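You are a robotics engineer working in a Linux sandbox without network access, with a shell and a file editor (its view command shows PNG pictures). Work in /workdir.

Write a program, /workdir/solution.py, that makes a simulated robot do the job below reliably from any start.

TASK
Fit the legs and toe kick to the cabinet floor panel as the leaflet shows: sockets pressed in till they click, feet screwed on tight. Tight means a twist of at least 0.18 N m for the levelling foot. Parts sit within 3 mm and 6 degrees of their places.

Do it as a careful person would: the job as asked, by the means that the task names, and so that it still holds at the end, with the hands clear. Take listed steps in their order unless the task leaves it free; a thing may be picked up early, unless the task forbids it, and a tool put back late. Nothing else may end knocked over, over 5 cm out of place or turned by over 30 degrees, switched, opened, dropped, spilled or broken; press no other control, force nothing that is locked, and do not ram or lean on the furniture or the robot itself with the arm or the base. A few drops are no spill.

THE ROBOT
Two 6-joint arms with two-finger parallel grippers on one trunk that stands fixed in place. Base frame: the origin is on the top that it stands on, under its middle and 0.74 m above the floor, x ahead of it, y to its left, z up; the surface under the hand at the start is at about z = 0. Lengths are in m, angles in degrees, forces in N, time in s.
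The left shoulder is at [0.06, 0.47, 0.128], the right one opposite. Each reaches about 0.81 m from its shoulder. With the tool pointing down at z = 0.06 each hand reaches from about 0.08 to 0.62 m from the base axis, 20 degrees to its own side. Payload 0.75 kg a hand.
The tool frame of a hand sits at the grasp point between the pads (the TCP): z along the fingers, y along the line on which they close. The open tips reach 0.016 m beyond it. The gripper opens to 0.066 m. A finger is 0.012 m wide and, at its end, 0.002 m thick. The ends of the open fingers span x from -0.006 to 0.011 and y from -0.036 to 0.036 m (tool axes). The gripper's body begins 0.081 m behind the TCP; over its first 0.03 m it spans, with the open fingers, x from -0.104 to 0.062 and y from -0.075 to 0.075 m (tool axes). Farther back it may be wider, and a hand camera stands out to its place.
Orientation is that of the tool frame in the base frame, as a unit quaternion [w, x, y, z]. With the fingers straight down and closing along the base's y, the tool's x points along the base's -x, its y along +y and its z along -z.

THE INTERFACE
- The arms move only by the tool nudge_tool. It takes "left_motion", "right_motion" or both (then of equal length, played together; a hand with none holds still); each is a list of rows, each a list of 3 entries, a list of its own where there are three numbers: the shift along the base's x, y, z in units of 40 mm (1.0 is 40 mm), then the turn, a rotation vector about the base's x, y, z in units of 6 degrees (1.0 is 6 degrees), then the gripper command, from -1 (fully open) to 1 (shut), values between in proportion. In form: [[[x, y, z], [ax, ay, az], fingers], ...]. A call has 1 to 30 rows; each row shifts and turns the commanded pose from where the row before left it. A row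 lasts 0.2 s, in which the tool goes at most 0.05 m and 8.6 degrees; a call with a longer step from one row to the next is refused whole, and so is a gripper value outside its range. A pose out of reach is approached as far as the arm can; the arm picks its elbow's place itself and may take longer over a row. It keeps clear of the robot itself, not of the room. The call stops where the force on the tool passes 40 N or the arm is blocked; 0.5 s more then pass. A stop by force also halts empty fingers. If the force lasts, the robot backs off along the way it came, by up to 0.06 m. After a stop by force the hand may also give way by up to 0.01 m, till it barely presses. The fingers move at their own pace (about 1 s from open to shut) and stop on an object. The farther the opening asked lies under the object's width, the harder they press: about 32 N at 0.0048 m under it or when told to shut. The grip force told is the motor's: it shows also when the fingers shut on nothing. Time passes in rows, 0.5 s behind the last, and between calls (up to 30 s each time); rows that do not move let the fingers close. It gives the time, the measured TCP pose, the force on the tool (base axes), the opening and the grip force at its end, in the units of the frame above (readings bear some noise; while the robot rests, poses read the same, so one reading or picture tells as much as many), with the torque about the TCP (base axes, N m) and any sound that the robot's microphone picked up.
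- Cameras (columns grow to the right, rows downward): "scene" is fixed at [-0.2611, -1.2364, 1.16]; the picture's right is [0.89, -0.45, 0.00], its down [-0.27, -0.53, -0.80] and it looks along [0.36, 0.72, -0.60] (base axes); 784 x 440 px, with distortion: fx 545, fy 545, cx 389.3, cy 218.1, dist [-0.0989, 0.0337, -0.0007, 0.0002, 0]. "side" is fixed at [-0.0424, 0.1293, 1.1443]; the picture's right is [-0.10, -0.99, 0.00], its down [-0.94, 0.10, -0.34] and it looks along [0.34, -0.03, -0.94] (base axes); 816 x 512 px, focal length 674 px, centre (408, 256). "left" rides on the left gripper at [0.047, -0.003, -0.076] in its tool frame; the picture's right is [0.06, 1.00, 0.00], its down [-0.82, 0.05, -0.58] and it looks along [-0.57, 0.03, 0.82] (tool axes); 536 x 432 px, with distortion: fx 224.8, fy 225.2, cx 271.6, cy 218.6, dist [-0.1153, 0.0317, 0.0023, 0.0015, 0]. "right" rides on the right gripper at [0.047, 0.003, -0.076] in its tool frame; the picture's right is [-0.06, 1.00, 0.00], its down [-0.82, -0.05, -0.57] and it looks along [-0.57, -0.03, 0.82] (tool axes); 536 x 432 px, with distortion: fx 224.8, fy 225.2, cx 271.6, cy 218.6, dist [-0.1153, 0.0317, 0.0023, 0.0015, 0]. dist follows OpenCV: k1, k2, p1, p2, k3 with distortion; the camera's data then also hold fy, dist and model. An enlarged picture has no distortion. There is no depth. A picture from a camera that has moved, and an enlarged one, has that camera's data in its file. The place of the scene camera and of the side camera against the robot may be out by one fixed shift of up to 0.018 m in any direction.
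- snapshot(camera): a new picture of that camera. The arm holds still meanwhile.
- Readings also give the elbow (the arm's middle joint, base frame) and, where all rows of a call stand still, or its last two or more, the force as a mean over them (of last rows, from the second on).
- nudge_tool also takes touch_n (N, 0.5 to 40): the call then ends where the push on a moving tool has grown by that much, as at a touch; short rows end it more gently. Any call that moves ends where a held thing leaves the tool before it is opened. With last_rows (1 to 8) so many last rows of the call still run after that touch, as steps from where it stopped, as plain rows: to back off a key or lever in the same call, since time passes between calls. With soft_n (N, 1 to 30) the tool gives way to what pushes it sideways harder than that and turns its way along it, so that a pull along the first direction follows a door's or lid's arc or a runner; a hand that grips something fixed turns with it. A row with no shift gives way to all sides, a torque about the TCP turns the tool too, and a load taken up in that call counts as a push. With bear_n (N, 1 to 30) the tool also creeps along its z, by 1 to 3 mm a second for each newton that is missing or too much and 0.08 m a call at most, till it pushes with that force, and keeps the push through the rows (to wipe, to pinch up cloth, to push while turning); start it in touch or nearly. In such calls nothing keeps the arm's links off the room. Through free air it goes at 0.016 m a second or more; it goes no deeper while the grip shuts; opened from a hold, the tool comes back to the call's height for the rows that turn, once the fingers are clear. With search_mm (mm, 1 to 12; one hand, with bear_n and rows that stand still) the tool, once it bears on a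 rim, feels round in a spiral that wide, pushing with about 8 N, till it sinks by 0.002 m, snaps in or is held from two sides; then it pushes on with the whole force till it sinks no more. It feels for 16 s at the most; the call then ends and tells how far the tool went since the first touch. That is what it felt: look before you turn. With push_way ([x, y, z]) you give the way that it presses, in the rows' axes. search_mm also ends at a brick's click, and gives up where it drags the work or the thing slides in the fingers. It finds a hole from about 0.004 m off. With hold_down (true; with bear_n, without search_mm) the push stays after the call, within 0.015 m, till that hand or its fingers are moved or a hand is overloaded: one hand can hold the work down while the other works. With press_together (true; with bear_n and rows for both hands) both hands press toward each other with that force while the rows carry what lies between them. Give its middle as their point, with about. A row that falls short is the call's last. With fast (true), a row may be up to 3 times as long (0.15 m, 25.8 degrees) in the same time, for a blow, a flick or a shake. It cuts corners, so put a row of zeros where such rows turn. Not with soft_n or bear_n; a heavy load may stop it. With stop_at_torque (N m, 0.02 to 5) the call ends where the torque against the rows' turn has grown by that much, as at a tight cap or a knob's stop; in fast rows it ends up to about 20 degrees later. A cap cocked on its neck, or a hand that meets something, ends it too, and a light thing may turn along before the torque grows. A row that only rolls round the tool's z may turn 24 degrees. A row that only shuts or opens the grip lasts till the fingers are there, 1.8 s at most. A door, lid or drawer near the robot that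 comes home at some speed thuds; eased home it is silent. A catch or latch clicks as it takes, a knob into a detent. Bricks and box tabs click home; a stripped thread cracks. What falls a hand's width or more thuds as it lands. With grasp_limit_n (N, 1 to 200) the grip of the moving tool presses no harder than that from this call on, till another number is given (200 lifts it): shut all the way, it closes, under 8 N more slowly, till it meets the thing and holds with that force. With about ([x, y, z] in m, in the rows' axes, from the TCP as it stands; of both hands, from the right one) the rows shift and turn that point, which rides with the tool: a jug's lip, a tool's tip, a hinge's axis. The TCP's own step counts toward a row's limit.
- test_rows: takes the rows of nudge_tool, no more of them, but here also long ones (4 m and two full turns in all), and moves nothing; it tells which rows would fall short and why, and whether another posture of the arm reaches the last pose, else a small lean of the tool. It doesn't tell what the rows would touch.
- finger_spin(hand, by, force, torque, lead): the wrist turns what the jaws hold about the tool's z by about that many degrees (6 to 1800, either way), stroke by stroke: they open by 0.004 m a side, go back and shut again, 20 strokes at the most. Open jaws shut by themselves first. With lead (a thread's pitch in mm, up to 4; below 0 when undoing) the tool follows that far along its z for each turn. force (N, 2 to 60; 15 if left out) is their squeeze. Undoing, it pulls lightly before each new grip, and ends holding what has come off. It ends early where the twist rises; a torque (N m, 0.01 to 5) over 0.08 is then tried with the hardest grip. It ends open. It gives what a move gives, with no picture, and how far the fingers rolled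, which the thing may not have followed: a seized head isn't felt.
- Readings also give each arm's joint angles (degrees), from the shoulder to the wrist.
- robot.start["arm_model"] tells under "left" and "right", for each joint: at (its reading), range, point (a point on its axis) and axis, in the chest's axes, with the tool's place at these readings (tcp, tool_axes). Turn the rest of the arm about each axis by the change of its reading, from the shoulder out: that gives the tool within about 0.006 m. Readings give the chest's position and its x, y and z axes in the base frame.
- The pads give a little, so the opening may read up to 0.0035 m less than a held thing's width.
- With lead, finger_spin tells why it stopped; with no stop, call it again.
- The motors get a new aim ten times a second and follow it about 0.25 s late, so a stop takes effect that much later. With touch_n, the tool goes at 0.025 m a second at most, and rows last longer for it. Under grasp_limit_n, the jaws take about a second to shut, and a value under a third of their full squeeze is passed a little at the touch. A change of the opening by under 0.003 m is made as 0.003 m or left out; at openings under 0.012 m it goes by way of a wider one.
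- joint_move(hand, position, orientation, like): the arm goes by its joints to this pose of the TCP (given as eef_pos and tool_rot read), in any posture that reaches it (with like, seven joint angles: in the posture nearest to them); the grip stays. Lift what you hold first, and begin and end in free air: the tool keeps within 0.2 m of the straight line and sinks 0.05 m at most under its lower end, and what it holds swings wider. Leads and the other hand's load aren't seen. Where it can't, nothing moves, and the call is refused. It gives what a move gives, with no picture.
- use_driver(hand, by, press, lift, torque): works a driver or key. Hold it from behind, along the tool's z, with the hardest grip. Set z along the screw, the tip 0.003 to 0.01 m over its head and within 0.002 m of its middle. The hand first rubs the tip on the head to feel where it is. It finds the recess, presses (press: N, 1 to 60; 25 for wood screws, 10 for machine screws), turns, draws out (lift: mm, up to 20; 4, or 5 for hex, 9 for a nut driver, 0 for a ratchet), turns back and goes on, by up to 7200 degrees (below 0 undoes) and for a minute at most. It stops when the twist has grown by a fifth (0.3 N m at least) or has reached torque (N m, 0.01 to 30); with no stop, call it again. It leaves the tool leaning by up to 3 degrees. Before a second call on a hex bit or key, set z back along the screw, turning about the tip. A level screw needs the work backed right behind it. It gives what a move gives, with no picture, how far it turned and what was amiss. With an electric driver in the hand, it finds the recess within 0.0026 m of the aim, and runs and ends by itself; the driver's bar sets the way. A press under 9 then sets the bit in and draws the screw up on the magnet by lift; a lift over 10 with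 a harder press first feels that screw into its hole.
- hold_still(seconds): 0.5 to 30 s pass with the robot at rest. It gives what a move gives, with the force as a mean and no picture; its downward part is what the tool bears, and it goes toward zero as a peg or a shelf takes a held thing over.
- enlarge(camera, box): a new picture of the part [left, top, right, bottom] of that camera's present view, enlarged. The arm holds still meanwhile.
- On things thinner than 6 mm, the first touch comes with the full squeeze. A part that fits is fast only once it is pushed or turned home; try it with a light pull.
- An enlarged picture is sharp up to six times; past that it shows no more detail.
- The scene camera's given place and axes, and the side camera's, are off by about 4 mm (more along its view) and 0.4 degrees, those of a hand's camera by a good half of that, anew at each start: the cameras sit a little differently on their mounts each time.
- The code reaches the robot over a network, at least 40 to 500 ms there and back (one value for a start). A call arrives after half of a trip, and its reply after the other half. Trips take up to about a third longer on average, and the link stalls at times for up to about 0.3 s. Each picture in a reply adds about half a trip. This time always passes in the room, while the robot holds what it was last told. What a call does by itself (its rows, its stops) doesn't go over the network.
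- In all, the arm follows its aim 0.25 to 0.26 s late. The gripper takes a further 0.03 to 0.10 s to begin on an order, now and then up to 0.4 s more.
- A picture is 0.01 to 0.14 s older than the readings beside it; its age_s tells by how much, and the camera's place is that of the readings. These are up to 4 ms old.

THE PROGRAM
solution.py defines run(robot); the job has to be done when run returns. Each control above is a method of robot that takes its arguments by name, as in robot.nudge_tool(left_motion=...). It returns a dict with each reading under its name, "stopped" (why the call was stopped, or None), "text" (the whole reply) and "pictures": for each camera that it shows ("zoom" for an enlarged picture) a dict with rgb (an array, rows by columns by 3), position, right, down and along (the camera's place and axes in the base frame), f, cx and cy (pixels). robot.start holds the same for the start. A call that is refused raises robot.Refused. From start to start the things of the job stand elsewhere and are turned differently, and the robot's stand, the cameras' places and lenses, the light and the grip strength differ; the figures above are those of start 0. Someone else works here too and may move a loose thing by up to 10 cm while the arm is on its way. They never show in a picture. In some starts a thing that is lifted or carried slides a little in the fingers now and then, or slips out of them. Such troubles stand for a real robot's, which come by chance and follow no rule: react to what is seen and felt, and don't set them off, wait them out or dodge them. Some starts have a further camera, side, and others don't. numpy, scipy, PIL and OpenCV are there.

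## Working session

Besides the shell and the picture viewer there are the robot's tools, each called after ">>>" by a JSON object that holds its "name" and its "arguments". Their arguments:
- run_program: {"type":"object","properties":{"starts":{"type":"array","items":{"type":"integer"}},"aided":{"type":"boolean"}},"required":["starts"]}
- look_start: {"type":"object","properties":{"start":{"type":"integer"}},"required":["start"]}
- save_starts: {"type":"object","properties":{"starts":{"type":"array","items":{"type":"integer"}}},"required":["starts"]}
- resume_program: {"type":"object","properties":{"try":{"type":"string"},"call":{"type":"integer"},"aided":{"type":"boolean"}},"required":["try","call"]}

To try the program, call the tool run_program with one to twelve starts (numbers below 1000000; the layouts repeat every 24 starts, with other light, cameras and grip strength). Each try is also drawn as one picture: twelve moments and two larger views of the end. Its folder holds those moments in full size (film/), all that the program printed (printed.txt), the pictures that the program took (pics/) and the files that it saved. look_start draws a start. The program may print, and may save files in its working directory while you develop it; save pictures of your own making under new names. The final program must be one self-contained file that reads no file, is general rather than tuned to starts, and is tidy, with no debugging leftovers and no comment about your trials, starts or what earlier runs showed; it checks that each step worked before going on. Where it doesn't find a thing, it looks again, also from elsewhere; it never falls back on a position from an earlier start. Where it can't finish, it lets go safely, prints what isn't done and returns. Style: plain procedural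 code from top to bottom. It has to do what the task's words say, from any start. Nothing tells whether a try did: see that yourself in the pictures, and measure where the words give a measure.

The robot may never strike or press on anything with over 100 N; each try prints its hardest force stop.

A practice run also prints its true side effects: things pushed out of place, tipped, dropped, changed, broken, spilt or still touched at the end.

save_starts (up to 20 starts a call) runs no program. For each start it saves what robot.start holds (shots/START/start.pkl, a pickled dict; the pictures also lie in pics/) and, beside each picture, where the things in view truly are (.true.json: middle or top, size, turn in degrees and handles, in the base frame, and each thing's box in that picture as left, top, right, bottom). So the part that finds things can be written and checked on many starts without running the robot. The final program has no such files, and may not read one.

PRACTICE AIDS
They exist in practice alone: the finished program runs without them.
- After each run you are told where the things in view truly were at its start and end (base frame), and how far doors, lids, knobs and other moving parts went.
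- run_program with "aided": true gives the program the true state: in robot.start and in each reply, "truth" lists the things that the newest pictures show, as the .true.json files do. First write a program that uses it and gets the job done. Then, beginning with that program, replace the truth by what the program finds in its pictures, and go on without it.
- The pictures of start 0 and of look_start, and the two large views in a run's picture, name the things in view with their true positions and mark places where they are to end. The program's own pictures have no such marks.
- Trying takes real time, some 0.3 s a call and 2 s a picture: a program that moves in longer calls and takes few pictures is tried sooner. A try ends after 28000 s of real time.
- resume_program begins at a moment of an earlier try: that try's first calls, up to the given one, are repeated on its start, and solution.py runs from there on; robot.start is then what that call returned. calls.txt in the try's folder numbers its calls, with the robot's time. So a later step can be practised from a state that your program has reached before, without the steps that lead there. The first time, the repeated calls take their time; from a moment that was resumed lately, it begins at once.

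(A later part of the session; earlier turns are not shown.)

```bash
cd /workdir; cat src/65_calib.py src/70_plan.py src/75_survey.py
```

```text
# ---------------------------------------------------------------- calibration

def hole_marks(view, frame):
    """The panel's holes that show as dark spots where this pose puts them: their places on it and their pixels."""
    holes = np.c_[HOLES, np.full(len(HOLES), PANEL_TOP / MM)] * MM
    pixels, depth = project(view, apply(frame, holes))
    shown = inside_picture(view, pixels, 14) & ~hidden(apply(frame, holes), view["camera"][:3, 3], *view["blockers"][0])
    marks = []
    for hole, pixel, radius in zip(holes[shown], pixels[shown], 8 * MM * view["f"] / depth[shown]):
        size = 2 * int(radius + 1) + 1
        patch = cv2.getRectSubPix(view["rgb"][..., 2].astype(np.float32), (size, size), tuple(pixel))
        dark = np.clip((0.85 - patch / np.percentile(patch, 75)) / 0.4, 0, 1)
        offsets = np.arange(size) - size // 2
        shift = np.array([dark.sum(axis=0) @ offsets, dark.sum(axis=1) @ offsets]) / max(dark.sum(), 1e-6)
        if dark.max() > 0.4 and dark.mean() < 0.4 and norm(shift) < radius / 3:
            marks.append(np.r_[hole, pixel + shift])
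    return np.array(marks) if len(marks) >= max(6, 0.7 * shown.sum()) else None


def sight_panel(view, guess, search=True):
    """The panel's pose in one view and the marks of its holes, or None."""
    def guesses():
        yield guess
        for place, _ in candidates([view], "panel", 3, {}) if search else ():
            yield from (place, place @ pose(yaw=np.pi))

    for start in guesses():
        for reach in (8 * MM, 20 * MM):
            frame, share = fit([view], SHAPES["panel"], start, [25 * MM] * 3 + [6 * DEG] * 3, reach)
            marks = hole_marks(view, frame) if share > 0.7 else None
            if marks is not None:
                return frame, marks
    return None


def calibrate(arms, panel, sightings):
    """Find the joint offsets, the camera mounts and the panel's place that explain all sightings of its holes."""
    def set_up(values):
        for arm, own in zip(arms, values[3:].reshape(2, 15)):
            arm.update(offsets=own[:6], shoulder=arm["given_shoulder"] + own[6:9],
                       mount=displaced(arm["given_mount"], own[9:]))
        return pose([*values[:2], 0], values[2])

    def misfit(values):
        place = set_up(values)
        misses = [project(aligned(view), apply(place, marks[:, :3]))[0] - marks[:, 3:] for view, marks in sightings]
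        return np.r_[np.concatenate(misses).ravel() / 0.4, values[3:] / spread]

    spread = np.tile([0.6 * DEG] * 3 + [3 * DEG] * 3 + [8 * MM, 8 * MM, 1.5 * MM] + [2.5 * MM] * 3 + [0.25 * DEG] * 3, 2)
    start = least_squares(misfit, np.r_[panel[:2, 3], yaw_of(panel), np.zeros(30)], x_scale=0.01, max_nfev=10).x
    return set_up(least_squares(misfit, start, x_scale=0.01, loss="soft_l1", f_scale=2, max_nfev=10).x)


# ---------------------------------------------------------------- planning

CARRYING_HEIGHT = 0.165
FINGERTIP = 13 * MM
RELAY_COST = 3.0
LEANS = (0, 8, -8, 16, -16, 24, -24, 32, -32)


def grasps(kind, ways=1):
    """The grasps of a part: the tool's pose in its frame, from above and leaning about the line on which the fingers
    close, with the part's width, the opening to come with and a cost for all but the first way to grip it."""
    def tool(spot, heading, lean):
        return tool_down((spot + 5 * abs(np.sin(lean)) * UP) * MM, heading) @ pitch(lean) @ pose(-FINGERTIP * UP)

    return [{"tool": tool(spot, heading * DEG, lean * DEG), "width": width * MM, "opening": opening * MM, "cost": 5 * way}
            for way, (spot, width, opening, headings) in enumerate(GRIPS[kind][:ways])
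            for heading in headings for lean in LEANS]


def way_in(kind):
    """From how far above its seat a part is led straight down."""
    return (FITS[kind]["touch"] + 14) * MM


@cache
def bare_hand(opening):
    return shape(fingers(opening) + HAND_BODY, step=12)["samples"][:, :3]


def hand_points(opening, load=None):
    """Points on the hand and on what it holds, in the tool's frame."""
    points = [bare_hand(opening)]
    if load is not None:
        points.append(apply(load["hold"], SHAPES[load["kind"]]["samples"][::5, :3]))
    return np.concatenate(points)


def room(points, tools, things):
    """The least distance, up to 30 mm, between these things and the points, carried through these poses of the tool."""
    swept, least = np.concatenate([apply(tool, points) for tool in tools]), 30 * MM
    for thing in things:
        corners, near = corners_of(thing["kind"], thing["pose"]), swept
        for axis in range(3):
            near = near[(near[:, axis] > corners[:, axis].min() - least) & (near[:, axis] < corners[:, axis].max() + least)]
        if len(near):
            least = min(least, distance_to(near, [thing]).min())
    return least


def drawn_in(arm, tool, reach=LONGEST_REACH - 0.1 * MM):
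    """The pose, shifted towards the shoulder as far as is needed to have the wrist within this distance of it."""
    offset = wrist_of(tool) - arm["shoulder"]
    share = min(1.0, np.sqrt(max(reach ** 2 - offset[2] ** 2, 0.01)) / norm(offset[:2]))
    return pose([*(offset[:2] * (share - 1)), 0]) @ tool


def ascent(arm, tool, points):
    """Poses from this one up to where the lowest of the points clears everything on the table."""
    rise = max(0.0, CARRYING_HEIGHT - apply(tool, points)[:, 2].min())
    return [drawn_in(arm, raised(tool, height)) for height in np.linspace(0, rise, int(rise / (25 * MM)) + 2)]


def route(world, arm, goal):
    """Joint angles that lead up, across and down to the goal, round the tall things if they are in the way."""
    points = hand_points(arm["opening"], arm["load"])
    up, down = ascent(arm, tool_of(arm), points), ascent(arm, goal, points)[::-1]
    best = None
    for reach, lift in ((LONGEST_REACH, 0), (0.53, 0), (0.47, 0), (0.56, 0.06), (0.5, 0.06), (0.52, 0.12), (0.41, 0)):
        stops = [up[-1], *(drawn_in(arm, raised(end, lift), reach) for end in (up[-1], down[0])), down[0]]
        across = [inverse(arm, stop) for stop in stops]
        swept = [forward(arm, joints) for a, b in zip(across, across[1:])
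                 for joints in np.linspace(a, b, int(np.abs(b - a).max() / (5 * DEG)) + 2)[1:-1]]
        spare = min(room(points, swept + stops[1:3], all_but(world, arm["load"])), 20 * MM)
        if best is None or spare > best[0] + 2 * MM:
            best = spare, across
        if spare == 20 * MM:
            break
    log('  route spare', round(best[0] / MM)) if best[0] < 15 * MM else None  #dbg
    return [inverse(arm, tool) for tool in up[1:-1]] + best[1] + [inverse(arm, tool) for tool in down[1:]]


def strain(arm, tool, height):
    """How awkward it is for the arm to come straight down to this pose from that height; infinite if it can't."""
    if not (in_reach(arm, raised(tool, height)) and in_reach(arm, tool)):
        return np.inf
    stretch = max(0.0, stretch_of(arm, tool) - 0.55) / 0.05
    return (tilt_of(tool) / (12 * DEG)) ** 2 + 0.5 * stretch + 0.3 * (inverse(arm, tool)[5] / (120 * DEG)) ** 2


def crowding(world, arm, thing, grasp, place):
    """A cost for how near the hand and the part come to other things on the way down to a place, and for earlier
    failures there with much the same grasp."""
    kind, tool = thing["kind"], place @ grasp["tool"]
    hand, loaded = hand_points(grasp["opening"]), hand_points(grasp["width"], thing | {"hold": inv(grasp["tool"])})
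    others = [other for other in all_but(world, thing, world["panel"]) if spacing(other["pose"], place) > 15 * MM]
    beside = [] if over_panel(world, place) else [world["panel"]]
    above = [high for high in ascent(arm, tool, loaded) if high[2, 3] > tool[2, 3] + way_in(kind)]
    spare = min(room(hand, [tool, raised(tool, 15 * MM)] + ascent(arm, tool, hand), others + beside),
                room(loaded, above + [raised(tool, way_in(kind))], others))
    offsets = [difference(tool, failed) for name, failed in world["snags"] if name == arm["name"]]
    failures = sum(norm(offset[:3]) < 25 * MM and norm(offset[3:]) < 20 * DEG for offset in offsets)
    return np.inf if spare < 1 * MM else (max(0.0, 14 * MM - spare) / (6 * MM)) ** 2 + 6 * failures


def plan(world, things, places, care=1, ways=1):
    """The cheapest way to take one of these parts to one of these places: (cost, arm, part, grasp, place).

    care: how many times an awkward posture counts at the place. ways: how many ways to grip the part are open.
    """
    kind, options = things[0]["kind"], []
    for arm in world["arms"]:
        for grasp in grasps(kind, ways):
            ends = [care * strain(arm, place @ grasp["tool"], way_in(kind)) for place in places]
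            for thing in things if min(ends) < np.inf else ():
                start = grasp["cost"] + strain(arm, thing["pose"] @ grasp["tool"], 45 * MM)
                options += [(start + end, arm, thing, grasp, place) for end, place in zip(ends, places)]
    best = (np.inf,)
    for cost, arm, thing, grasp, place in sorted(options, key=lambda option: option[0]):
        if cost >= best[0]:
            break
        cost += crowding(world, arm, thing, grasp, thing["pose"])
        if cost < best[0]:
            cost += crowding(world, arm, thing, grasp, place)
        if cost < best[0]:
            best = cost, arm, thing, grasp, place
    return best


def free_spots(world, kind):
    """Poses at which a part can stand free on the panel or the table, those that both arms reach best first."""
    panel, spots = world["panel"], []
    outline = SHAPES[kind]["samples"][::12, :3] * [1, 1, 0]
    for x in np.arange(0.18, 0.4, 0.025):
        for y in np.arange(-0.15, 0.16, 0.025):
            on_panel = np.all(np.abs(apply(inv(panel["pose"]), [x, y, 0])[:2]) < [0.13, 0.1])
            spots += [pose([x, y, PANEL_TOP * on_panel], yaw_of(panel["pose"]) + turn)
                      for turn in np.arange(0, 359 / TURNS_ALIKE[kind], 45) * DEG]
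    points = np.concatenate([apply(raised(spot, 22 * MM if spot[2, 3] else 10 * MM), outline) for spot in spots])
    spare = distance_to(points, [thing for thing in world["things"] if thing is not any_load(world)])
    spare = spare.reshape(len(spots), -1).min(axis=1)
    costs = [max(norm(spot[:2, 3] - arm["shoulder"][:2]) for arm in world["arms"]) for spot in spots]
    return [spots[i] for i in np.argsort(costs - 3 * np.minimum(spare, 22 * MM)) if spare[i] > 12 * MM]


def any_load(world):
    return next((arm["load"] for arm in world["arms"] if arm["load"] is not None), None)


def plan_relay(world, things, places, care):
    """Like plan, but to a free spot from which the part goes on to one of the places more easily."""
    kind = things[0]["kind"]
    onward = [(plan(world, [{"kind": kind, "pose": spot}], places, care)[0], spot)
              for spot in free_spots(world, kind)[:16]]
    best = (np.inf,)
    for cost, spot in sorted(onward, key=lambda option: option[0]):
        if cost + RELAY_COST >= best[0] - 0.5:
            break
        first, *way = plan(world, things, all_turns(kind, spot), ways=2)
        if first + cost + RELAY_COST < best[0]:
            best = first + cost + RELAY_COST, *way
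    return best


def plan_strokes(world, foot):
    """The arm, the grasp and the falling turns of it with which a foot is best screwed on; or None."""
    hand, others = hand_points(WIDEST_GAP), all_but(world, foot)
    turns, centre, best = np.arange(720, 0, -8) * DEG, pose(foot["pose"][:3, 3]), (0, None)
    for arm in world["arms"]:
        for grasp in grasps("foot")[:len(LEANS)]:
            tools = [centre @ pose(yaw=turn) @ grasp["tool"] for turn in turns[:45]]
            usable = [in_reach(arm, tool) and stretch_of(arm, tool) < 0.59 and abs(inverse(arm, tool)[5]) < 160 * DEG
                      and room(hand, [tool, raised(tool, -THREAD_LENGTH)], others) > 2 * MM for tool in tools] * 2
            for first in range(45):
                count = usable[first:].index(False)
                merit = min(count * 8 * DEG, 300 * DEG) - 2 * tilt_of(grasp["tool"]) + 70 * DEG
                if count > 4 and merit > best[0]:
                    best = merit, (arm, grasp, turns[first:first + count])
    return best[1]


# ---------------------------------------------------------------- getting to know the table

# Ways to look at a spot: so many degrees aside and so many metres short of it, at this height, with this roll.
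STANCES = [(0, 0.08, 0.25, 0), (-8, 0.1, 0.24, -95), (8, 0.04, 0.2, -50), (0, 0.03, 0.15, 0), (0, 0.16, 0.19, 60),
           (12, 0.07, 0.2, 100), (-10, 0.12, 0.28, 30), (10, 0.12, 0.28, -30), (0, 0.0, 0.22, -120)]

# Stations from which an arm's camera covers its side of the table.
SWEEP = [(75, 0.33, 0.3, 0, -90), (52, 0.33, 0.3, 0, -90), (29, 0.33, 0.3, 0, -90), (6, 0.33, 0.3, 0, -90),
         (-17, 0.33, 0.3, 0, -90), (-40, 0.3, 0.3, 0, -90), (-18, 0.48, 0.28, 14, 0), (10, 0.48, 0.28, 14, 0),
         (38, 0.48, 0.28, 14, 0)]


def make_world(start):
    """All that is known of the arms and the table. The panel is first looked for between the hands."""
    arms = [make_arm(start, "left", 1), make_arm(start, "right", -1)]
    panel = {"kind": "panel", "pose": pose([np.mean([tool_of(arm)[0, 3] for arm in arms]), 0, 0])}
    stands = [{"kind": "pedestal", "pose": pose(arm["shoulder"] * [1, 1, 0])} for arm in arms]
    things = [{"kind": "pole", "pose": pose()}, *stands, panel]
    return {"arms": arms, "panel": panel, "things": things, "snags": [], "hints": [], "sweeps": 0, "step": None}


def station(arm, bearing, radius, height, lean=0.0, roll=0.0):
    """A pose of the tool by its bearing from the shoulder (degrees, towards the middle) and its distance."""
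    spot = pose(arm["shoulder"] * [1, 1, 0], -arm["side"] * bearing * DEG) @ pose([radius, 0, height])
    return spot @ pitch(np.pi - lean * DEG) @ pose(yaw=arm["side"] * roll * DEG)


def facing(arm, target, aside, short, height, roll):
    """A pose of the tool whose camera has the target in its free field beside the fingers."""
    x, y, _ = target - arm["shoulder"]
    bearing = aside - arm["side"] * np.arctan2(y, x) / DEG
    tool = station(arm, bearing, np.clip(np.hypot(x, y) - short, 0.22, 0.49), height, 0, roll)
    for _ in range(3):
        ray = target - (tool @ arm["mount"])[:3, 3]
        tool = turned(tool, np.cross(tool[:3, :3] @ [-0.12, 0, 0.99], ray / norm(ray)), tool[:3, 3])
    return drawn_in(arm, tool)


def park(robot, world, arm):
    goal = station(arm, 0, 0.3, 0.28)
    if norm(difference(goal, tool_of(arm))[:3]) > 30 * MM:
        move(robot, arm, route(world, arm, goal))


def travel(robot, world, arm, goal, rest=2):
    """Park the other arm and take this one to the goal. Tells whether it got there unhindered."""
    for other in world["arms"]:
        if other is not arm:
            park(robot, world, other)
    return not move(robot, arm, route(world, arm, goal), rest=rest)["stopped"]


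def safe_among(world, arm, tools):
    """Those of these poses that the arm can take with room to spare."""
    hand, others = hand_points(arm["opening"], arm["load"]), all_but(world, arm["load"])
    return [tool for tool in tools if in_reach(arm, tool) and room(hand, [tool], others) > 10 * MM]


def views_from(robot, world, arm, tools):
    """A view from each of these poses that the arm can safely take."""
    views = []
    for tool in safe_among(world, arm, tools):
        travel(robot, world, arm, tool, rest=3)
        views.append(look(robot, arm))
    return views


def survey(robot, world):
    """Calibrate both arms on the panel's holes and look over the whole table. Tells whether both saw the panel."""
    panel, views, sightings = world["panel"], [], []

    def count(arm):
        return sum(view["arm"] is arm for view, _ in sightings)

    def learn_from(view):
        sighting = sight_panel(aligned(view), panel["pose"], search=len(sightings) < 2 or not count(view["arm"]))
        if sighting:
            sightings.append((view, sighting[1]))
            panel["pose"] = calibrate(world["arms"], panel["pose"] if sightings[1:] else sighting[0], sightings)

    for arm in world["arms"]:
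        for number, stance in enumerate(STANCES):
            if number < 6 or count(arm) < 4:
                for view in views_from(robot, world, arm, [facing(arm, panel["pose"][:3, 3], *stance)]):
                    views.append(view)
                    learn_from(view)
        views += views_from(robot, world, arm, [station(arm, *place) for place in SWEEP])
    for view in views:
        if all(view is not used for used, _ in sightings):
            learn_from(view)
    log('sightings', [count(arm) for arm in world["arms"]], np.array([np.sqrt(((project(aligned(v), apply(panel['pose'], m[:, :3]))[0] - m[:, 3:]) ** 2).mean()) for v, m in sightings]))  #dbg
    if min(count(arm) for arm in world["arms"]) < 2:
        return False
    views = [aligned(view) for view in views]
    behind = GRID[..., 0] > corners_of("panel", panel["pose"])[:, 0].max()
    world["things"].append({"kind": "leaflet", "pose": candidates(views, "leaflet", 1, {}, 0, behind)[0][0]})
    world["hints"] = find_parts(world, views)[:6]
    surveyed(world, views)  #dbg
    return True


def views_of_spot(robot, world, spot):
    """Views of a spot and what is round it, by the nearer arm."""
    arm = min(world["arms"], key=lambda arm: norm(spot - arm["shoulder"]))
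    stances = [(0, 0.06, 0.22, 0), (-8, 0.1, 0.2, -80), (8, 0.1, 0.2, 60)]
    return views_from(robot, world, arm, [facing(arm, spot, *stance) for stance in stances])


def look_again(robot, world):
    """Look for the missing parts: where something was seen or lost, else all over the table from new stations."""
    if world["hints"]:
        spot = world["hints"].pop(0)
        log('look again at', spot)  #dbg
        world["hints"] = [hint for hint in world["hints"] if norm((hint - spot)[:2]) > 60 * MM]
        views = views_of_spot(robot, world, spot)
        if views:
            find_parts(world, views)
    else:
        world["sweeps"] += 1
        log('sweep again')  #dbg
        change = np.array([8, 0.02, -0.04, 0, 25]) * [world["sweeps"], 1, 1, 1, (-1) ** world["sweeps"]]
        views = [view for arm in world["arms"]
                 for view in views_from(robot, world, arm, [station(arm, *(change + place)) for place in SWEEP])]
        world["hints"] = find_parts(world, views)[:4]
    save_views(world, views)  #dbg


def forget(world, thing):
    """Note that a part is no longer where it was, so that it is looked for round there."""
    log('lost', thing["kind"], thing["pose"][:3, 3])  #dbg
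    world["things"] = all_but(world, thing)
    world["hints"].insert(0, thing["pose"][:3, 3] * [1, 1, 0])
    world["sweeps"] = 0


def track_panel(robot, world, arm, search=True):
    """Look where the panel is now, as this hand sees it; what is fitted to it goes with it. Tells whether it was found.

    Without search it is only looked for within a few millimetres.
    """
    panel, view = world["panel"], look(robot, arm)
    fitted = [thing for thing in all_but(world, arm["load"]) if thing.get("site") is not None]
    model = joined([(SHAPES["panel"], pose())] + [(SHAPES[thing["kind"]] | {"samples": SHAPES[thing["kind"]]["samples"][::3]},
                                                  inv(panel["pose"]) @ thing["pose"]) for thing in fitted])
    if arm["load"] is not None:
        arm["load"]["pose"] = tool_of(arm) @ arm["load"]["hold"]
    blockers, last = blockers_near(world, panel["pose"], *fitted), levelled(panel["pose"], 0)

    def guesses():
        yield from ((last, reach * MM) for reach in ((5, 15, 35) if search else (2.5,)))
        for place, _ in candidates([view], "panel", 2, {}) if search else ():
            yield place @ pose(yaw=np.pi * (abs(yaw_of(inv(place) @ last)) > np.pi / 2)), 20 * MM

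    best, found = 0.55, None
    for guess, reach in guesses():
        spread = [reach, reach, 1.5 * MM, 0.25 * DEG, 0.25 * DEG, reach * 5]
        frame, share = fit([view], model, guess, spread, reach, blockers)
        own = [(SHAPES[thing["kind"]]["solids"], frame @ inv(panel["pose"]) @ thing["pose"], 1.5 * MM) for thing in fitted]
        own_share = fit([view], SHAPES["panel"], frame, [1e-5] * 6, MM, blockers + own)[1]
        quality = max((own_share + min(1, 2 * share)) / 2, 1.3 * share)
        log('  panel', search, round(quality, 2), round(share, 2), rel(frame, panel["pose"]))  #dbg
        if quality > best:
            best, found = quality, frame
        if best > 0.8:
            break
    save(view, [(model, last if found is None else found, (0, 255, 0), blockers)], 'panel') if best < 0.8 else None  #dbg
    if found is not None:
        shift = found @ inv(panel["pose"])
        for thing in [panel, *fitted]:
            thing["pose"] = shift @ thing["pose"]
    return found is not None


def blockers_near(world, frame, *spared):
    """The parts that may hide something at this place, as fit takes them."""
    return [(SHAPES[thing["kind"]]["solids"], thing["pose"], 1.5 * MM) for thing in all_but(world, *spared)
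            if thing["kind"] in PARTS and spacing(thing["pose"], frame) < 0.3]
```

```bash
cd /workdir; cat src/80_handle.py
```

```text
# ---------------------------------------------------------------- taking and letting go

def clear_of(thing, tool):
    """The pose of the tool, raised till its fingers are above the part."""
    top = corners_of(thing["kind"], thing["pose"])[:, 2].max()
    return raised(tool, top + 22 * MM - apply(tool, FINGERTIP * UP)[2])


def view_of(robot, world, arm, thing):
    """An enlarged view of a part, with the parts round it marked as hiding it."""
    view = look(robot, arm, corners_of(thing["kind"], thing["pose"]))
    return view | {"blockers": view["blockers"] + blockers_near(world, thing["pose"], thing)}


def gripping(arm, thing):
    """Whether the fingers hold the part where they took it."""
    return abs(arm["gap"] + MM - thing["grasp"]["width"]) < 3 * MM


def holding(arm):
    """Whether the fingers still hold the part at all; it may have slid to where it is narrower."""
    return arm["gap"] > 3 * MM


def locate(robot, world, arm, thing, spread):
    """Measure where a part stands under the hand. Tells whether it is there; if not, it has to be found anew."""
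    kind, guess = thing["kind"], levelled(thing["pose"])
    others = [guess @ pose(shift, turn * DEG) for turn in OTHER_TURNS.get(kind, (0,)) for shift in SHIFTS]
    frame = fit_close(view_of(robot, world, arm, thing), kind, guess, spread, others, STANDING)
    if frame is None:
        forget(world, thing)
        return False
    thing["pose"] = levelled(frame)
    return True


def locate_board(robot, world, arm, board, spread):
    """Like locate, but from the board's side: a view along it hardly tells where its ends are."""
    guess = board["pose"] = levelled(board["pose"])
    tools = [facing(arm, apply(guess, 60 * MM * UP), 0, short, 0.26, roll)
             for short in (0.08, 0.16) for roll in range(-105, 106, 15)]
    for tool in sorted(safe_among(world, arm, tools), key=lambda tool: -abs(tool[:3, 1] @ guess[:3, 0]))[:2]:
        travel(robot, world, arm, tool, rest=3)
        view = view_of(robot, world, arm, board)
        fits = [examine([view], "board", guess @ pose([shift * MM, 0, 0]), spread) for shift in range(-24, 25, 6)]
        frame, quality = max(fits, key=lambda result: result[1] + 0.4 * (eyes_seen(view, result[0]) > 2))
        log('  across', round(quality, 2), difference(inv(guess) @ frame, pose()) / U6, np.array([q for _, q in fits]), truth_near(frame, 'board') or '')  #dbg
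        save(view, [(SHAPES["board"], frame)], 'across')  #dbg
        if quality > 0.8:
            board["pose"] = levelled(frame @ pose(46 * MM * UP), frame[2, 3])
            return True
    forget(world, board)
    return False


def note_snag(world, arm, thing):
    """Note that the part's grasp has failed, and that it may have been pushed."""
    world["snags"].append((arm["name"], thing["pose"] @ thing["grasp"]["tool"]))
    forget(world, thing)


def approach(robot, world, arm, thing, grasp):
    """Look at a part from above and bring the open fingers down round it. Tells whether they are there."""
    def as_planned():
        return abs(yaw_of(inv(planned) @ thing["pose"])) < 50 * DEG

    planned, arm["opening"] = thing["pose"], grasp["opening"]
    thing.update(arm=arm, grasp=grasp)
    if thing["kind"] == "board" and not (locate_board(robot, world, arm, thing, STANDING) and as_planned()):
        return False
    if travel(robot, world, arm, drawn_in(arm, clear_of(thing, thing["pose"] @ grasp["tool"]))):
        if not (locate(robot, world, arm, thing, STANDING) and as_planned()):
            return False
        goal = thing["pose"] @ grasp["tool"]
        above = drawn_in(arm, clear_of(thing, goal))
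        offset = difference(above, tool_of(arm))
        if norm(offset[:2]) > 4 * MM or norm(offset[3:]) > 5 * DEG:
            go_straight(robot, arm, above)
        if go_straight(robot, arm, goal) and settle(robot, arm, goal, FINGERTIP * UP, 1.2 * MM):
            return True
    note_snag(world, arm, thing)
    return False


def take(robot, world, arm, thing, grasp):
    """Grip a part. Tells whether it is in the hand."""
    if not approach(robot, world, arm, thing, grasp):
        return False
    set_fingers(robot, arm, 0)
    log('  gap', round(arm["gap"] / MM, 1), rel(tool_of(arm), thing["pose"] @ grasp["tool"]))  #dbg
    if not gripping(arm, thing):
        set_fingers(robot, arm, grasp["opening"])
        note_snag(world, arm, thing)
        return False
    arm["load"], thing["hold"] = thing, inv(tool_of(arm)) @ thing["pose"]
    return True


def check_load(robot, world, arm):
    """Measure how the part sits in the hand, where it may have slid. Tells whether it was found there."""
    thing = arm["load"]
    thing["pose"] = tool_of(arm) @ thing["hold"]
    view, tool = view_of(robot, world, arm, thing), tool_of(arm)
    slides = [pose(shift) for shift in SHIFTS] + [pose(depth * MM * UP) for depth in (-7, 7, 14, 21)]
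    slides += [turned(pose(), [0, turn * DEG, 0], FINGERTIP * UP) for turn in (12, -12, 25, -25)]
    frame = fit_close(view, thing["kind"], tool @ thing["hold"], HELD, [tool @ slide @ thing["hold"] for slide in slides], SLID)
    if frame is None or not holding(arm):
        return False
    thing["pose"], thing["hold"] = frame, inv(tool) @ frame
    return True


def inspect(robot, world, arm, thing):
    """Look where a part has stayed, and whether that is at a site. Tells whether it was seen."""
    if not (locate_board if thing["kind"] == "board" else locate)(robot, world, arm, thing, RELEASED):
        return False
    thing["site"] = None
    if site_of(world, thing, 20 * MM) is not None:
        track_panel(robot, world, arm)
        thing["site"] = site_of(world, thing)
    thing["done"] &= thing["site"] is not None
    return True


def withdraw(robot, world, arm, thing):
    """Open the fingers, rise and inspect the part."""
    arm["load"] = None
    set_fingers(robot, arm, thing["grasp"]["opening"])
    go_straight(robot, arm, drawn_in(arm, clear_of(thing, tool_of(arm))), rest=2)
    return inspect(robot, world, arm, thing)


def let_go(robot, world, arm):
    thing = arm["load"]
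    thing["pose"] = tool_of(arm) @ thing["hold"]
    return withdraw(robot, world, arm, thing)


def come_near(robot, world, arm, place, height):
    """Bring the held part roughly to this height over a place and measure there how it sits in the hand."""
    goal = drawn_in(arm, raised(place, height) @ inv(arm["load"]["hold"]))
    return go_straight(robot, arm, goal, rest=2) and check_load(robot, world, arm)


def hover(robot, arm, place, height):
    """Bring the held part exactly to this height over a place."""
    thing = arm["load"]
    goal = raised(place, height) @ inv(thing["hold"])
    return (in_reach(arm, goal) and go_straight(robot, arm, goal)
            and settle(robot, arm, goal, thing["hold"][:3, 3], 2 * MM) and gripping(arm, thing))


def carry_over(robot, world, arm, place):
    """Take the held part to carrying height over a place. Tells whether it is still in the hand there."""
    thing = arm["load"]
    goal = ascent(arm, place @ inv(thing["hold"]), hand_points(0, thing))[-1]
    return travel(robot, world, arm, goal) and holding(arm)


def put_down(robot, world, arm, place):
    """Stand the held part on a free spot, or note that it has slipped out."""
    thing = arm["load"]
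    if holding(arm) and carry_over(robot, world, arm, place) and come_near(robot, world, arm, place, 25 * MM):
        hover(robot, arm, place, 5 * MM)
    if holding(arm):
        go_straight(robot, arm, drawn_in(arm, raised(place, -2 * MM) @ inv(thing["hold"])), rest=2)
        log('  down', rel(tool_of(arm) @ thing["hold"], place))  #dbg
        let_go(robot, world, arm)
    else:
        thing["pose"], arm["load"] = tool_of(arm) @ thing["hold"], None
        set_fingers(robot, arm, WIDEST_GAP)
        forget(world, thing)
        checkpoint(world, 'dropped')  #dbg


def put_aside(robot, world, arm):
    """Stand the held part on the free spot that is easiest to reach with it."""
    thing = arm["load"]
    grasp = thing["grasp"] | {"tool": inv(thing["hold"])}
    spots = [turn for spot in free_spots(world, thing["kind"])[:60] for turn in all_turns(thing["kind"], spot)]
    spots = sorted(spots, key=lambda spot: strain(arm, spot @ grasp["tool"], 30 * MM))[:12] + [thing["origin"]]
    put_down(robot, world, arm, min(spots, key=lambda spot: strain(arm, spot @ grasp["tool"], 30 * MM)
                                    + crowding(world, arm, thing, grasp, spot)))


# ---------------------------------------------------------------- pushing parts home

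LIGHT_TOUCH = 4
FRICTION_READING = 3
FEELING_ROUND = [np.zeros(2)] * 2 + [0.6 * MM * np.sqrt(k) * rotation(2.4 * k * UP)[:2, 0] for k in range(1, 9)]


def step_down(robot, arm, goal, advance, freedom, force, mode):
    """Aim the held part lower by advance, and have it push straight down where it can't follow.

    goal: the tool's pose at the present height. freedom: the share of the advance that the part is expected to follow.
    force: what it pushes with now. In the modes "far" and "near" the wrist steers it over the goal, and when near the
    shoulder alone lowers it, which hardly moves it sideways. In the mode "held" the wrist just bears the push.
    """
    joints, point, lower = joints_of(arm), arm["load"]["hold"][:3, 3], raised(goal, -advance * freedom)
    slopes = levers(arm, joints, point)[:, 2]
    give = -slopes / JOINT_STIFFNESS
    change = inverse(arm, lower) - joints
    if mode == "far":
        change += swung(arm, joints, goal, point)[0] - inverse(arm, goal)
    elif mode == "near":
        change = swung(arm, joints - np.eye(6)[1] * advance * freedom / slopes[1], lower, point)[0] - joints
    change += give * advance * (1 - freedom) / (give ** 2 @ JOINT_STIFFNESS)
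    bearing = (give * max(force, 0) - arm["play"])[3:]
    change[3:] = change[3:] + bearing if mode == "held" else np.clip(change[3:], bearing - DEG, bearing + DEG)
    return urge(robot, arm, change)


def push_of(arm, reply):
    return reply.get(arm["name"] + "_mean force", reply[arm["name"] + "_ft_force"])[2] - FRICTION_READING


def insert(robot, arm, place):
    """Lead the held part down to its place, step by step, and press it home.

    Till it is guided it is only set down and tried, and felt round its place. From there on the hand follows it and
    keeps it upright. Gives whether it has gone in and whether it is home, which a socket is only once it has clicked.
    """
    thing = arm["load"]
    hold, rules, arm["clicked"] = thing["hold"], FITS[thing["kind"]], False
    sinking = np.sign(inverse(arm, raised(tool_of(arm), -5 * MM)) - joints_of(arm))
    reply = urge(robot, arm, (sinking * JOINT_PLAY * [0, 1, thing["kind"] != "socket", 0, 0, 0] - arm["play"]) * [1, 1, 1, 0, 0, 0])
    freedom, misses, stalls, stuck, home = 1.0, 0, 0, False, False
    for _ in range(70):
        x, y, z = (tool_of(arm) @ hold)[:3, 3]
        height, force = z - place[2, 3], push_of(arm, reply)
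        above = height - rules["guided"] * MM
        home = arm["clicked"] if thing["kind"] == "socket" else height < 1.2 * MM and freedom < 0.2
        home |= stalls > 1 and height < rules["slack"] * MM
        if home or misses == len(FEELING_ROUND) or stalls > 1 or height < -4 * MM or not gripping(arm, thing):
            break
        limit = rules["force"] * (1 + 0.3 * stalls) if above < 0 else 0 if stuck else LIGHT_TOUCH if misses % 3 else rules["trial"]
        mode = "held" if above < 0 or min(force, limit) > LIGHT_TOUCH else "near" if above < 7 * MM else "far"
        spot = (x, y) if mode == "held" else place[:2, 3] + FEELING_ROUND[misses]
        compliance = levers(arm, joints_of(arm), hold[:3, 3])[:, 2] ** 2 @ (1 / JOINT_STIFFNESS)
        most = max(6 * MM, 5 * compliance) if mode == "held" else 6 * MM if above > 10 * MM and freedom > 0.5 else 3 * MM
        advance = np.clip((limit - force) * compliance * (1 + freedom), -10 * MM if stuck else -3 * MM, most)
        reply = step_down(robot, arm, pose([*spot, z], matrix=place[:3, :3]) @ inv(hold), advance, freedom, force, mode)
        sunk = z - (tool_of(arm) @ hold)[2, 3]
        freedom = np.clip(sunk / max(advance, MM), 0, 1)
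        stuck = sunk < 0.4 * MM and limit > 0 and push_of(arm, reply) > limit - 2
        misses += stuck and above > 0
        stalls += stuck and above < 0 or bool(reply["stopped"])
        log('    in', mode, rel(tool_of(arm) @ hold, place), np.array(reply.get(arm["name"] + "_mean force", 0)), arm["play"] / DEG, round(advance / MM, 1))  #dbg
    urge(robot, arm, -arm["play"])
    log('  inserted', thing["kind"], above < 0, home, round(height / MM, 1), 'misses', misses, 'force', round(force))  #dbg
    return above < 0 and gripping(arm, thing), home or arm["clicked"]


def release(robot, world, arm, home):
    """Let go of a part that has gone in. It is done if it went home and is then seen on its seat."""
    thing = arm["load"]
    if let_go(robot, world, arm) and thing["site"] is not None:
        offset = off_seat(world, thing, thing["site"])
        thing["done"] = home and thing["kind"] != "foot" and offset[2] < 5 * MM
        log('  seated', thing["kind"], thing["site"], thing["done"], offset / U6, truth_near(thing["pose"], 'panel'))  #dbg
        if thing["done"]:
            thing["pose"] = displaced(thing["pose"], -offset)


def fit_part(robot, world, arm, site, like):
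    """Carry the held part to a site and put it in, turned much like this pose; failing that, put it aside."""
    def place():
        return nearest_turn(thing["kind"], seat(world, thing["kind"], site), like)

    thing = arm["load"]
    touch = FITS[thing["kind"]]["touch"] * MM
    for _ in range(3):
        if not (carry_over(robot, world, arm, place()) and gripping(arm, thing) and track_panel(robot, world, arm)
                and come_near(robot, world, arm, place(), touch + 14 * MM)):
            break
        track_panel(robot, world, arm, search=False)
        if not hover(robot, arm, place(), touch + 4 * MM):
            break
        checkpoint(world, 'over')  #dbg
        gone_in, home = insert(robot, arm, place())
        if gone_in:
            release(robot, world, arm, home)
            return
        if not gripping(arm, thing):
            break
    world["snags"].append((arm["name"], place() @ inv(thing["hold"])))
    log('  failed to fit')  #dbg
    put_aside(robot, world, arm)


def press_again(robot, world, thing):
    """Grip a part that is in its site but not home, and press it once more."""
    cost, *way = plan(world, [thing], [thing["pose"]])
    if cost < np.inf and take(robot, world, way[0], thing, way[2]):
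        track_panel(robot, world, way[0], search=False)
        place = nearest_turn(thing["kind"], seat(world, thing["kind"], thing["site"]), thing["pose"])
        release(robot, world, way[0], insert(robot, way[0], place)[1])


def centre_board(robot, world, board):
    """Slide the board to the middle of the play that it has on its pins, if it stands near the end of that."""
    arm = board["arm"]
    seen = inspect(robot, world, arm, board)
    for _ in range(3):
        offset = off_seat(world, board, 0)[:3] * [1, 1, 0]
        log('centre board', seen, board["done"], offset / MM, truth_near(board["pose"], 'board'), truth_near(board["pose"], 'panel'))  #dbg
        if not (seen and board["done"]) or norm(offset) < 2 * MM or not take(robot, world, arm, board, board["grasp"]):
            return
        settle(robot, arm, pose(-offset) @ tool_of(arm), FINGERTIP * UP, 0.7 * MM)
        seen = let_go(robot, world, arm)
    log('centre board end', seen, board["done"], off_seat(world, board, 0) / U6)  #dbg


# ---------------------------------------------------------------- screwing the feet on

SNUG_TWIST = 0.3
TIGHT_TWIST = 0.65


def twist_of(arm, reply):
    """The torque with which the wrist's last joint turns clockwise; its friction adds some 0.15 N m."""
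    return -tool_of(arm)[:3, 2] @ reply[arm["name"] + "_ft_torque"]


def stroke(robot, arm, path):
    """Turn the gripped foot along these joint angles, slowly once it is snug. Gives the steps made and if it is tight."""
    made, slow = 0, 0
    while made < len(path) - 1:
        if slow:
            goal = joints_of(arm) + (path[made + 1] - path[made]) / 4
            reply = move(robot, arm, [goal], rest=2)
        else:
            reply = move(robot, arm, path[made + 1:], rest=2, stop_at_torque=0.25)
        before, made = made, max(made, int(np.argmin(norm(np.array(path) - joints_of(arm), axis=1))))
        twist = twist_of(arm, reply)
        log('    turn', made, round(twist, 2), slow, np.array(reply[arm["name"] + "_ft_force"]), rel(tool_of(arm), forward(arm, path[made])))  #dbg
        if twist > TIGHT_TWIST:
            return made, True
        slow = 2 if reply["stopped"] or twist > SNUG_TWIST else max(slow - 1, 0)
        if not slow and not reply["stopped"] and before == made == len(path) - 2:
            break
    return made, False


def screw_tight(robot, world, foot):
    """Screw a foot that sits on its stud down, stroke by stroke. It is done once it is tight and seen to be down."""
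    way = plan_strokes(world, foot)
    if way is None:
        return
    arm, grasp, turns = way
    log('strokes', arm["name"], round(tilt_of(grasp["tool"]) / DEG), len(turns) * 8)  #dbg
    pace, at = (3, 0) if tilt_of(grasp["tool"]) < DEG else (1, len(turns) // 2)
    foot["pose"] = pose(foot["pose"][:3, 3], turns[at])
    if not approach(robot, world, arm, foot, grasp):
        return
    x, y, height = foot["pose"][:3, 3]
    lowest = seat(world, "foot", foot["site"])[2, 3] - THREAD_LENGTH
    turns_made, tight = 0.0, False
    while not tight and turns_made < 2 * np.pi * (THREAD_LENGTH / THREAD_PITCH + 1.5):
        level = [pose([x, y, height], turn) @ grasp["tool"] for turn in turns]
        if at:
            move(robot, arm, [inverse(arm, tool) for tool in level[:at:pace][::-1]], pace, rest=2)
            settle(robot, arm, level[0], FINGERTIP * UP, 1.2 * MM)
        set_fingers(robot, arm, 0)
        log('  regrip', round(arm["gap"] / MM, 1), round(turns_made / DEG), rel(tool_of(arm), level[0]))  #dbg
        if not gripping(arm, foot):
            break
        leads = THREAD_PITCH * (turns[0] - turns) / (2 * np.pi)
        at, tight = stroke(robot, arm, [inverse(arm, raised(tool, -lead - 1.5 * MM)) for tool, lead in zip(level, leads)])
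        turns_made += max(turns[0] - turns[at], 20 * DEG)
        height = max(height - leads[at], lowest)
        set_fingers(robot, arm, WIDEST_GAP)
    foot["pose"] = pose([x, y, height], turns[at])
    if withdraw(robot, world, arm, foot):
        foot["done"] = tight and foot["site"] is not None and off_seat(world, foot, foot["site"])[2] < 3.5 * MM - THREAD_LENGTH
        log('  screwed', tight, round(turns_made / DEG), round((foot["pose"][2, 3] - lowest) / MM, 1), foot["done"], truth_near(foot["pose"], 'panel'))  #dbg
```

```bash
cd /workdir; cat src/90_main.py; cat dev/h.py dev/m.py build.py lg.py
```

```text
# ---------------------------------------------------------------- the job

def bring(robot, world, loose):
    """Take one of these loose parts to a free site, or to a spot from which it gets there more easily."""
    kind = loose[0]["kind"]
    sites = free_sites(world, kind)
    places = [place for site in sites for place in all_turns(kind, seat(world, kind, site))]
    care = 3 if kind == "socket" else 1
    direct = plan(world, loose, places, care)
    relay = plan_relay(world, loose, places, care) if direct[0] > RELAY_COST + 0.5 else direct
    if min(direct[0], relay[0]) == np.inf:
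        log('no plan', kind)  #dbg
        forget(world, loose[0])
        return
    _, arm, thing, grasp, place = relay if relay[0] < direct[0] else direct
    log('plan', kind, round(direct[0], 1), round(relay[0], 1), arm["name"], round(tilt_of(grasp["tool"]) / DEG), grasp["cost"], thing["pose"][:3, 3], place[:3, 3])  #dbg
    if take(robot, world, arm, thing, grasp):
        thing["origin"] = thing["pose"]
        if relay[0] < direct[0]:
            put_down(robot, world, arm, place)
        else:
            fit_part(robot, world, arm, min(sites, key=lambda site: spacing(seat(world, kind, site), place)), place)


def carry_out(robot, world, kind):
    """Do one step of the leaflet: fit all parts of this kind. Tells whether they are all done."""
    world["step"] = kind
    for _ in range(8 + 5 * PARTS[kind]):
        while missing(world) and (world["hints"] or world["sweeps"] < (3 if kind in missing(world) else 1)):
            look_again(robot, world)
        checkpoint(world, 'loop')  #dbg
        undone = [thing for thing in of_kind(world, kind) if not thing["done"]]
        begun = [thing for thing in undone if thing["site"] is not None]
        if not undone:
            break
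        if not begun:
            bring(robot, world, undone)
        elif kind == "foot":
            screw_tight(robot, world, begun[0])
        else:
            press_again(robot, world, begun[0])
    return count_done(world, kind) == PARTS[kind]


def count_done(world, kind):
    return sum(thing["done"] for thing in of_kind(world, kind))


def assemble(robot, world):
    if not survey(robot, world):
        print("The panel was not found.")
        return
    if all(carry_out(robot, world, kind) for kind in PARTS):
        centre_board(robot, world, of_kind(world, "board")[0])
        carry_out(robot, world, "board")


def clear_away(robot, world):
    """Stand down whatever is still held and take both hands out of the way."""
    for arm in world["arms"]:
        if arm["load"] is not None:
            put_aside(robot, world, arm)
        set_fingers(robot, arm, WIDEST_GAP)
        park(robot, world, arm)


def run(robot):
    world = make_world(robot.start)
    for stage in (assemble, clear_away):
        try:
            stage(robot, world)
        except robot.Refused as refusal:
            print("The robot refused a call:", refusal)
    for kind, total in PARTS.items():
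        if count_done(world, kind) < total:
            print(f"Not done: {total - count_done(world, kind)} of {total} of the part '{kind}'.")
import pickle,os,time,sys
np.set_printoptions(suppress=True,linewidth=200,precision=2)
U6=np.array([MM]*3+[DEG]*3)
class Spy:
    def __init__(s,robot,n=0): s.r=robot; s.start=robot.start; s.n=n; s.t=robot.start.get('time',0); s.Refused=robot.Refused; s.truth=robot.start.get('truth'); s.last=robot.start
    def __getattr__(s,k):
        f=getattr(s.r,k)
        def g(**kw):
            r=f(**kw); s.n+=1; s.t=r.get('time',s.t)
            if 'time' in r: s.last=r
            if r.get('truth'): s.truth=r['truth']
            o={a:b for a,b in kw.items() if not a.endswith('_motion') and a not in('box','camera','push_way')}
            extra=[l for l in r['text'].split('\n') if not l.startswith(('left_','right_','time','chest')) and 'joints allow' not in l] if k!='enlarge' else []
            if r.get('stopped') or any('heard' in l.lower() for l in extra): log('  call',k,o,'|',' '.join(extra)[:700])
            return r
        return g
SPY=None
def log(*a):
    with open('log.txt','a') as f: print(f'[{SPY.n} {SPY.t:.0f}]',*a,file=f)
def slim(v): return {k:x for k,x in v.items() if k not in('slopes','looks','arm')}|{'name':v['arm']['name']}
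MOVES=[]
def checkpoint(world,tag=''):
    pickle.dump(MOVES,open('moves.pkl','wb'))
    pickle.dump(world,open(f'ck{SPY.n}.pkl','wb')); log('checkpoint',tag)
def begin(robot):
    global SPY
    if 'arm_model' in robot.start and robot.start['time']==0: SPY=Spy(robot); return SPY,None
    run,n=open('/workdir/resume.txt').read().split()[:2]; SPY=Spy(robot,int(n))
    w=pickle.load(open(f'/workdir/runs/{run}/ck{n}.pkl','rb')); w.setdefault('snags',[])
    for a in w['arms']: a.setdefault('clicked',False)
    return SPY,w
def overlay(v,items,sc=1,gamma=.7):
    im=(255*(v['rgb'][:,:,::-1]/255.)**gamma).astype(np.uint8); im=cv2.resize(im,None,fx=sc,fy=sc,interpolation=cv2.INTER_CUBIC)
    for it in items:
        m,T=it[:2]; col=it[2] if len(it)>2 else (0,255,0)
        for u in project(v,apply(T,visible_edges(v,m,T,it[3] if len(it)>3 else ())[:,:3]))[0]: cv2.circle(im,tuple(np.round(((u+.5)*sc-.5)*8).astype(int)),6,col,-1,cv2.LINE_AA,3)
    return im
def tpose(t):
    T=pose([*t['centre'][:2],t['foot_top_z'][0]],t['yaw']*DEG)
    if t['name'].endswith('clip'): T=T@pose([0,-.0125,0])
    if t['name'].endswith('board'): T=T@pose([0,.01,0])
    return t['name'].split()[-1],T
def rel(a,b): return difference(a,b)/U6
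def truth_near(T,kind):
    c=[tpose(t)[1:]+(t,) for t in SPY.truth or () if t['name'].endswith(kind)]
    if not c: return None
    F,t=min(c,key=lambda x:spacing(x[0],T)); return t['centre'],t['yaw'],t['tilt'],t['foot_top_z']
def save(v,items,tag): cv2.imwrite(f'o{SPY.n:03d}_{tag}.png',overlay(v,items,1,.6))
def surveyed(world,views):
    for th in world['things'][3:]:
        if SPY.start.get('truth'):
            k,T=min([tpose(t) for t in SPY.start['truth']],key=lambda x:spacing(x[1],th['pose'])); log(th['kind'],k,th['pose'][:3,3],difference(th['pose'],T)[:3]/MM)
        else: log(th['kind'],th['pose'][:3,3],round(yaw_of(th['pose'])/DEG))
    if os.path.exists('/workdir/keepviews'): pickle.dump((SPY.start,world,[slim(v) for v in views]),open('z.pkl','wb'))
def save_views(world,views): pickle.dump((world,[slim(v) for v in views]),open(f'views{SPY.n}.pkl','wb'))
_forget=forget
LOST=[0]
def forget(world,thing):
    LOST[0]+=1; _forget(world,thing)
    if LOST[0]>5: raise SystemError('too many losses')
_aside=put_aside
def put_aside(*a):
    LOST[0]+=1; _aside(*a)
    if LOST[0]>5: raise SystemError('too many losses')
_run=run
def run(robot):
    robot,world=begin(robot)
    if world is None: return _run(robot)
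    kinds=list(PARTS)
    if all(carry_out(robot,world,kind) for kind in kinds[kinds.index(world['step']):]):
        centre_board(robot, world, of_kind(world, "board")[0]); carry_out(robot, world, "board")
    clear_away(robot,world)
    log('END',[count_done(world,k) for k in PARTS])
import glob,sys,re
s=''.join(open(f).read() for f in sorted(glob.glob('/workdir/src/*.py')))
if sys.argv[1:]==['final']:
    s=''.join(l for l in s.splitlines(True) if not l.rstrip().endswith('#dbg'))
else:
    for f in sys.argv[1:]: s+='\n\n'+open(f).read()
compile(s,'solution.py','exec')
open('/workdir/solution.py','w').write(s)
import sys,re,glob
f=sorted(glob.glob(f'/workdir/runs/{sys.argv[1]}/log.txt'))[0]
a,b=(int(x) for x in (sys.argv[2:4] or (0,99999))); skip=sys.argv[4:] 
for l in open(f):
    m=re.match(r'\[(\d+) ',l)
    if m and a<=int(m[1])<=b and not any(k in l for k in skip):
        l=re.sub(r'(\d\.\d)\d+',r'\1',l); l=re.sub(r' +',' ',l).replace('[ ','[').replace(' ]',']').replace('-0.0','0').replace('-0. ','0 ').replace('0.0','0')
        print(l.strip()[:260])
```

```bash
cd /workdir; ls runs/034_start76 | head -30; python lg.py 034_start76 0 9999 settle '    in' turn regrip checkpoint call | grep -E 'leg|board|screwed|foot' | cut -c1-200 | head -80
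```

```text
calls.txt
ck100.pkl
ck118.pkl
ck131.pkl
ck146.pkl
ck163.pkl
ck176.pkl
ck195.pkl
ck207.pkl
ck220.pkl
ck231.pkl
ck244.pkl
ck258.pkl
ck271.pkl
ck286.pkl
ck298.pkl
ck311.pkl
ck323.pkl
ck337.pkl
ck358.pkl
ck371.pkl
ck382.pkl
ck405.pkl
ck419.pkl
ck431.pkl
ck442.pkl
ck453.pkl
ck487.pkl
ck498.pkl
ck509.pkl
[58 131] found [('clip', np.float64(1.1), [0.4, 0.2, 0]), ('board', np.float64(1.1), [0.3, 0.3, 0]), ('socket', np.float64(1.1), [0, 0.2, 0]), ('foot', np.float64(1.1), [0.2, -0.4, 0]), ('clip', np.fl
[58 131] board [0.3 0.3 0] 0
[58 131] foot [0.2 -0.4 0.] -1
[58 131] foot [0.3 -0.3 0.] -2
[58 131] foot [0.3 -0.4 0.] -1
[58 131] leg [0.4 -0.2 0.] 72
[58 131] leg [0.2 -0.2 -0.] 36
[58 131] foot [0.4 -0.3 0.] -1
[58 131] leg [0.2 -0.3 0.] 69
[58 131] leg [0.5 -0.2 0.] 72
[220 412] plan leg 0 0 right 0 0 [0.2 -0.2 -0.] [0.1 0 0]
[222 418] seen leg 0.7 [-0.2 0.1 1.1 -0.1 -0.1 0] 0.7
[229 430] load leg 0.7 [0 0 0 0 -0.3 0.] 0.7
[240 444] inserted leg True True -0.3 misses 0 force 11
[243 448] left leg 0.7 [-0.5 0.7 0.1 -0.1 -0.2 0] 0.7
[244 448] seated leg 0 True [-0.1 0.1 -0.1 0 0.1 0.3] None
[244 448] plan leg 0 0 right 0 0 [0.2 -0.3 0.] [0.1 -0.1 0]
[246 453] seen leg 0.7 [0 0 1.1 -0.1 -0.1 0.2] 0.7
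[256 468] load leg 0.7 [-0.1 -1.3 0 -0.6 -0.5 -0.1] 0.7
[267 482] inserted leg True True 1.0 misses 0 force 11
[270 485] left leg 0.7 [-0.5 0.2 -0.1 0.2 0 0] 0.7
[271 485] seated leg 2 True [-0.6 -0.2 1.0 0 0.1 -0.1] None
[271 485] plan leg 0.1 0.1 right 0 0 [0.4 -0.2 0.] [0.4 -0.1 0]
[273 490] seen leg 0.6 [-0.1 0.6 0.8 -0.1 0 -0.3] 0.6
[281 503] load leg 0.7 [-1.3 -0.6 0.4 -0.3 -0.8 0.1] 0.7
[294 519] inserted leg True True 0.5 misses 0 force 8
[297 522] left leg 0.7 [-0.9 0.2 0.1 -0.3 -0.1 0.3] 0.7
[298 522] seated leg 3 True [0 0.4 0.6 0 0 0] None
[298 522] plan leg 1.1 1.1 right 8 0 [0.5 -0.2 0.] [0.4 0 0]
[301 531] seen leg 0.7 [0.1 0 0.2 -0.1 -0.1 0.2] 0.7
[309 546] load leg 0.7 [0.2 -0.2 0.3 0.1 0 0] 0.7
[319 558] inserted leg True True -0.1 misses 0 force 9
[322 562] left leg 0.7 [-0.6 -0.1 0 -0.3 -0.1 0] 0.7
[323 562] seated leg 1 True [-0.6 0.4 0.5 0 0 0.5] None
[405 691] plan board 2.5 2.5 left 0 0 [0.3 0.3 0] [0.3 0 0]
[410 707] seen board 0.6 [-1.2 -0.5 1.7 0 0 -0.2] 0.6
[416 719] load board 0.7 [0.6 -0.3 -1.7 -1.0 -0.4 0.1] 0.7
[426 732] inserted board True True -0.4 misses 0 force 6
[431 740] seated board 0 True [2.5 0.1 -0.5 0 0. 0] None
[431 740] plan foot 0 0 right 0 0 [0.3 -0.4 0.] [0.4 -0.1 0.1]
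[434 750] seen foot 0.7 [0.5 0.5 1.0 0 0 0.] 0.7
[440 760] load foot 0.7 [0 0.8 0 0 -0.3 0.] 0.7
[449 772] inserted foot True True 0.1 misses 0 force 7
[452 774] left foot 0.6 [0.4 1.4 0 -0.1 0 -0.] 0.6
[453 774] seated foot 3 False [-0.8 0.4 0.6 0 0 -0.] None
[455 781] seen foot 0.7 [0.2 -0.6 -0.3 0 0 0.] 0.7
[486 862] left foot 0.6 [-0.3 0.3 0 -0.1 -0.1 -0.] 0.6
[487 862] screwed True 1088 0.1 True None
[487 862] plan foot 0 0 right 0 0 [0.2 -0.4 0.] [0.1 0 0.1]
[489 868] seen foot 0.7 [0.8 0.2 1.2 0 0 0.] 0.7
[495 879] load foot 0.7 [-0.7 -1.1 -2.1 -1.4 -0.3 -0.] 0.7
[505 892] inserted foot True True -0.1 misses 0 force 5
[508 894] left foot 0.7 [-1.3 0.6 -1.1 -0.2 -0.1 0.] 0.7
[509 894] seated foot 0 False [-0.2 0.7 -0.7 0 0 -0.] None
[512 906] seen foot 0.7 [0 0 1.1 0. 0 0.] 0.7
[541 980] left foot 0.7 [0.8 -0.9 -0.2 0 0 -0.] 0.7
[542 980] screwed True 1088 0.1 True None
[542 980] plan foot 0 0 right 0 0 [0.4 -0.3 0.] [0.1 -0.1 0.1]
[545 990] seen foot 0.6 [0.1 0.3 0.5 0 0 -0.] 0.6
[551 1001] load foot 0.7 [-0.8 -0.1 0 0.1 0 0.] 0.7
[559 1011] inserted foot True True -0.2 misses 0 force 9
[562 1014] left foot 0.7 [-0.4 0.3 0 0 0 -0.] 0.7
[563 1014] seated foot 2 False [0.1 0.7 -0.1 0 0 0.] None
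[565 1020] seen foot 0.8 [0.3 -0.5 0.2 0 0. -0.] 0.8
[597 1097] left foot 0.7 [-0.6 0.6 0 0.1 -0.1 -0.] 0.7
[598 1097] screwed True 1088 0 True None
[598 1097] plan foot 1.2 1.2 right 8 0 [0.3 -0.3 0.] [0.4 0 0.1]
[600 1102] seen foot 0.7 [0.5 0.4 1.0 0 0 0.] 0.7
[606 1112] load foot 0.6 [-0.3 -0.9 -2.2 -1.5 0.1 -0.] 0.6
[617 1126] inserted foot True True 0.5 misses 0 force 5
[620 1129] left foot 0.6 [0.9 3.6 -0.9 -0.2 0 -0.] 0.6
[621 1129] seated foot 1 False [-0.4 0.7 0.3 0 0 -0.] None
[623 1132] seen foot 0.6 [0 0.3 -0.1 0 0 -0.] 0.6
[681 1298] left foot 0.7 [0 -0.4 0 -0.2 0 -0.] 0.7
[682 1298] screwed True 1088 0.2 True None
[686 1309] centre board True True [2.1 -0.3 -0.] None None
[690 1318] seen board 0.7 [-0.5 0.3 -0.2 0 0 0.1] 0.7
[702 1335] centre board True True [-0.7 1.1 -0.] None None
```

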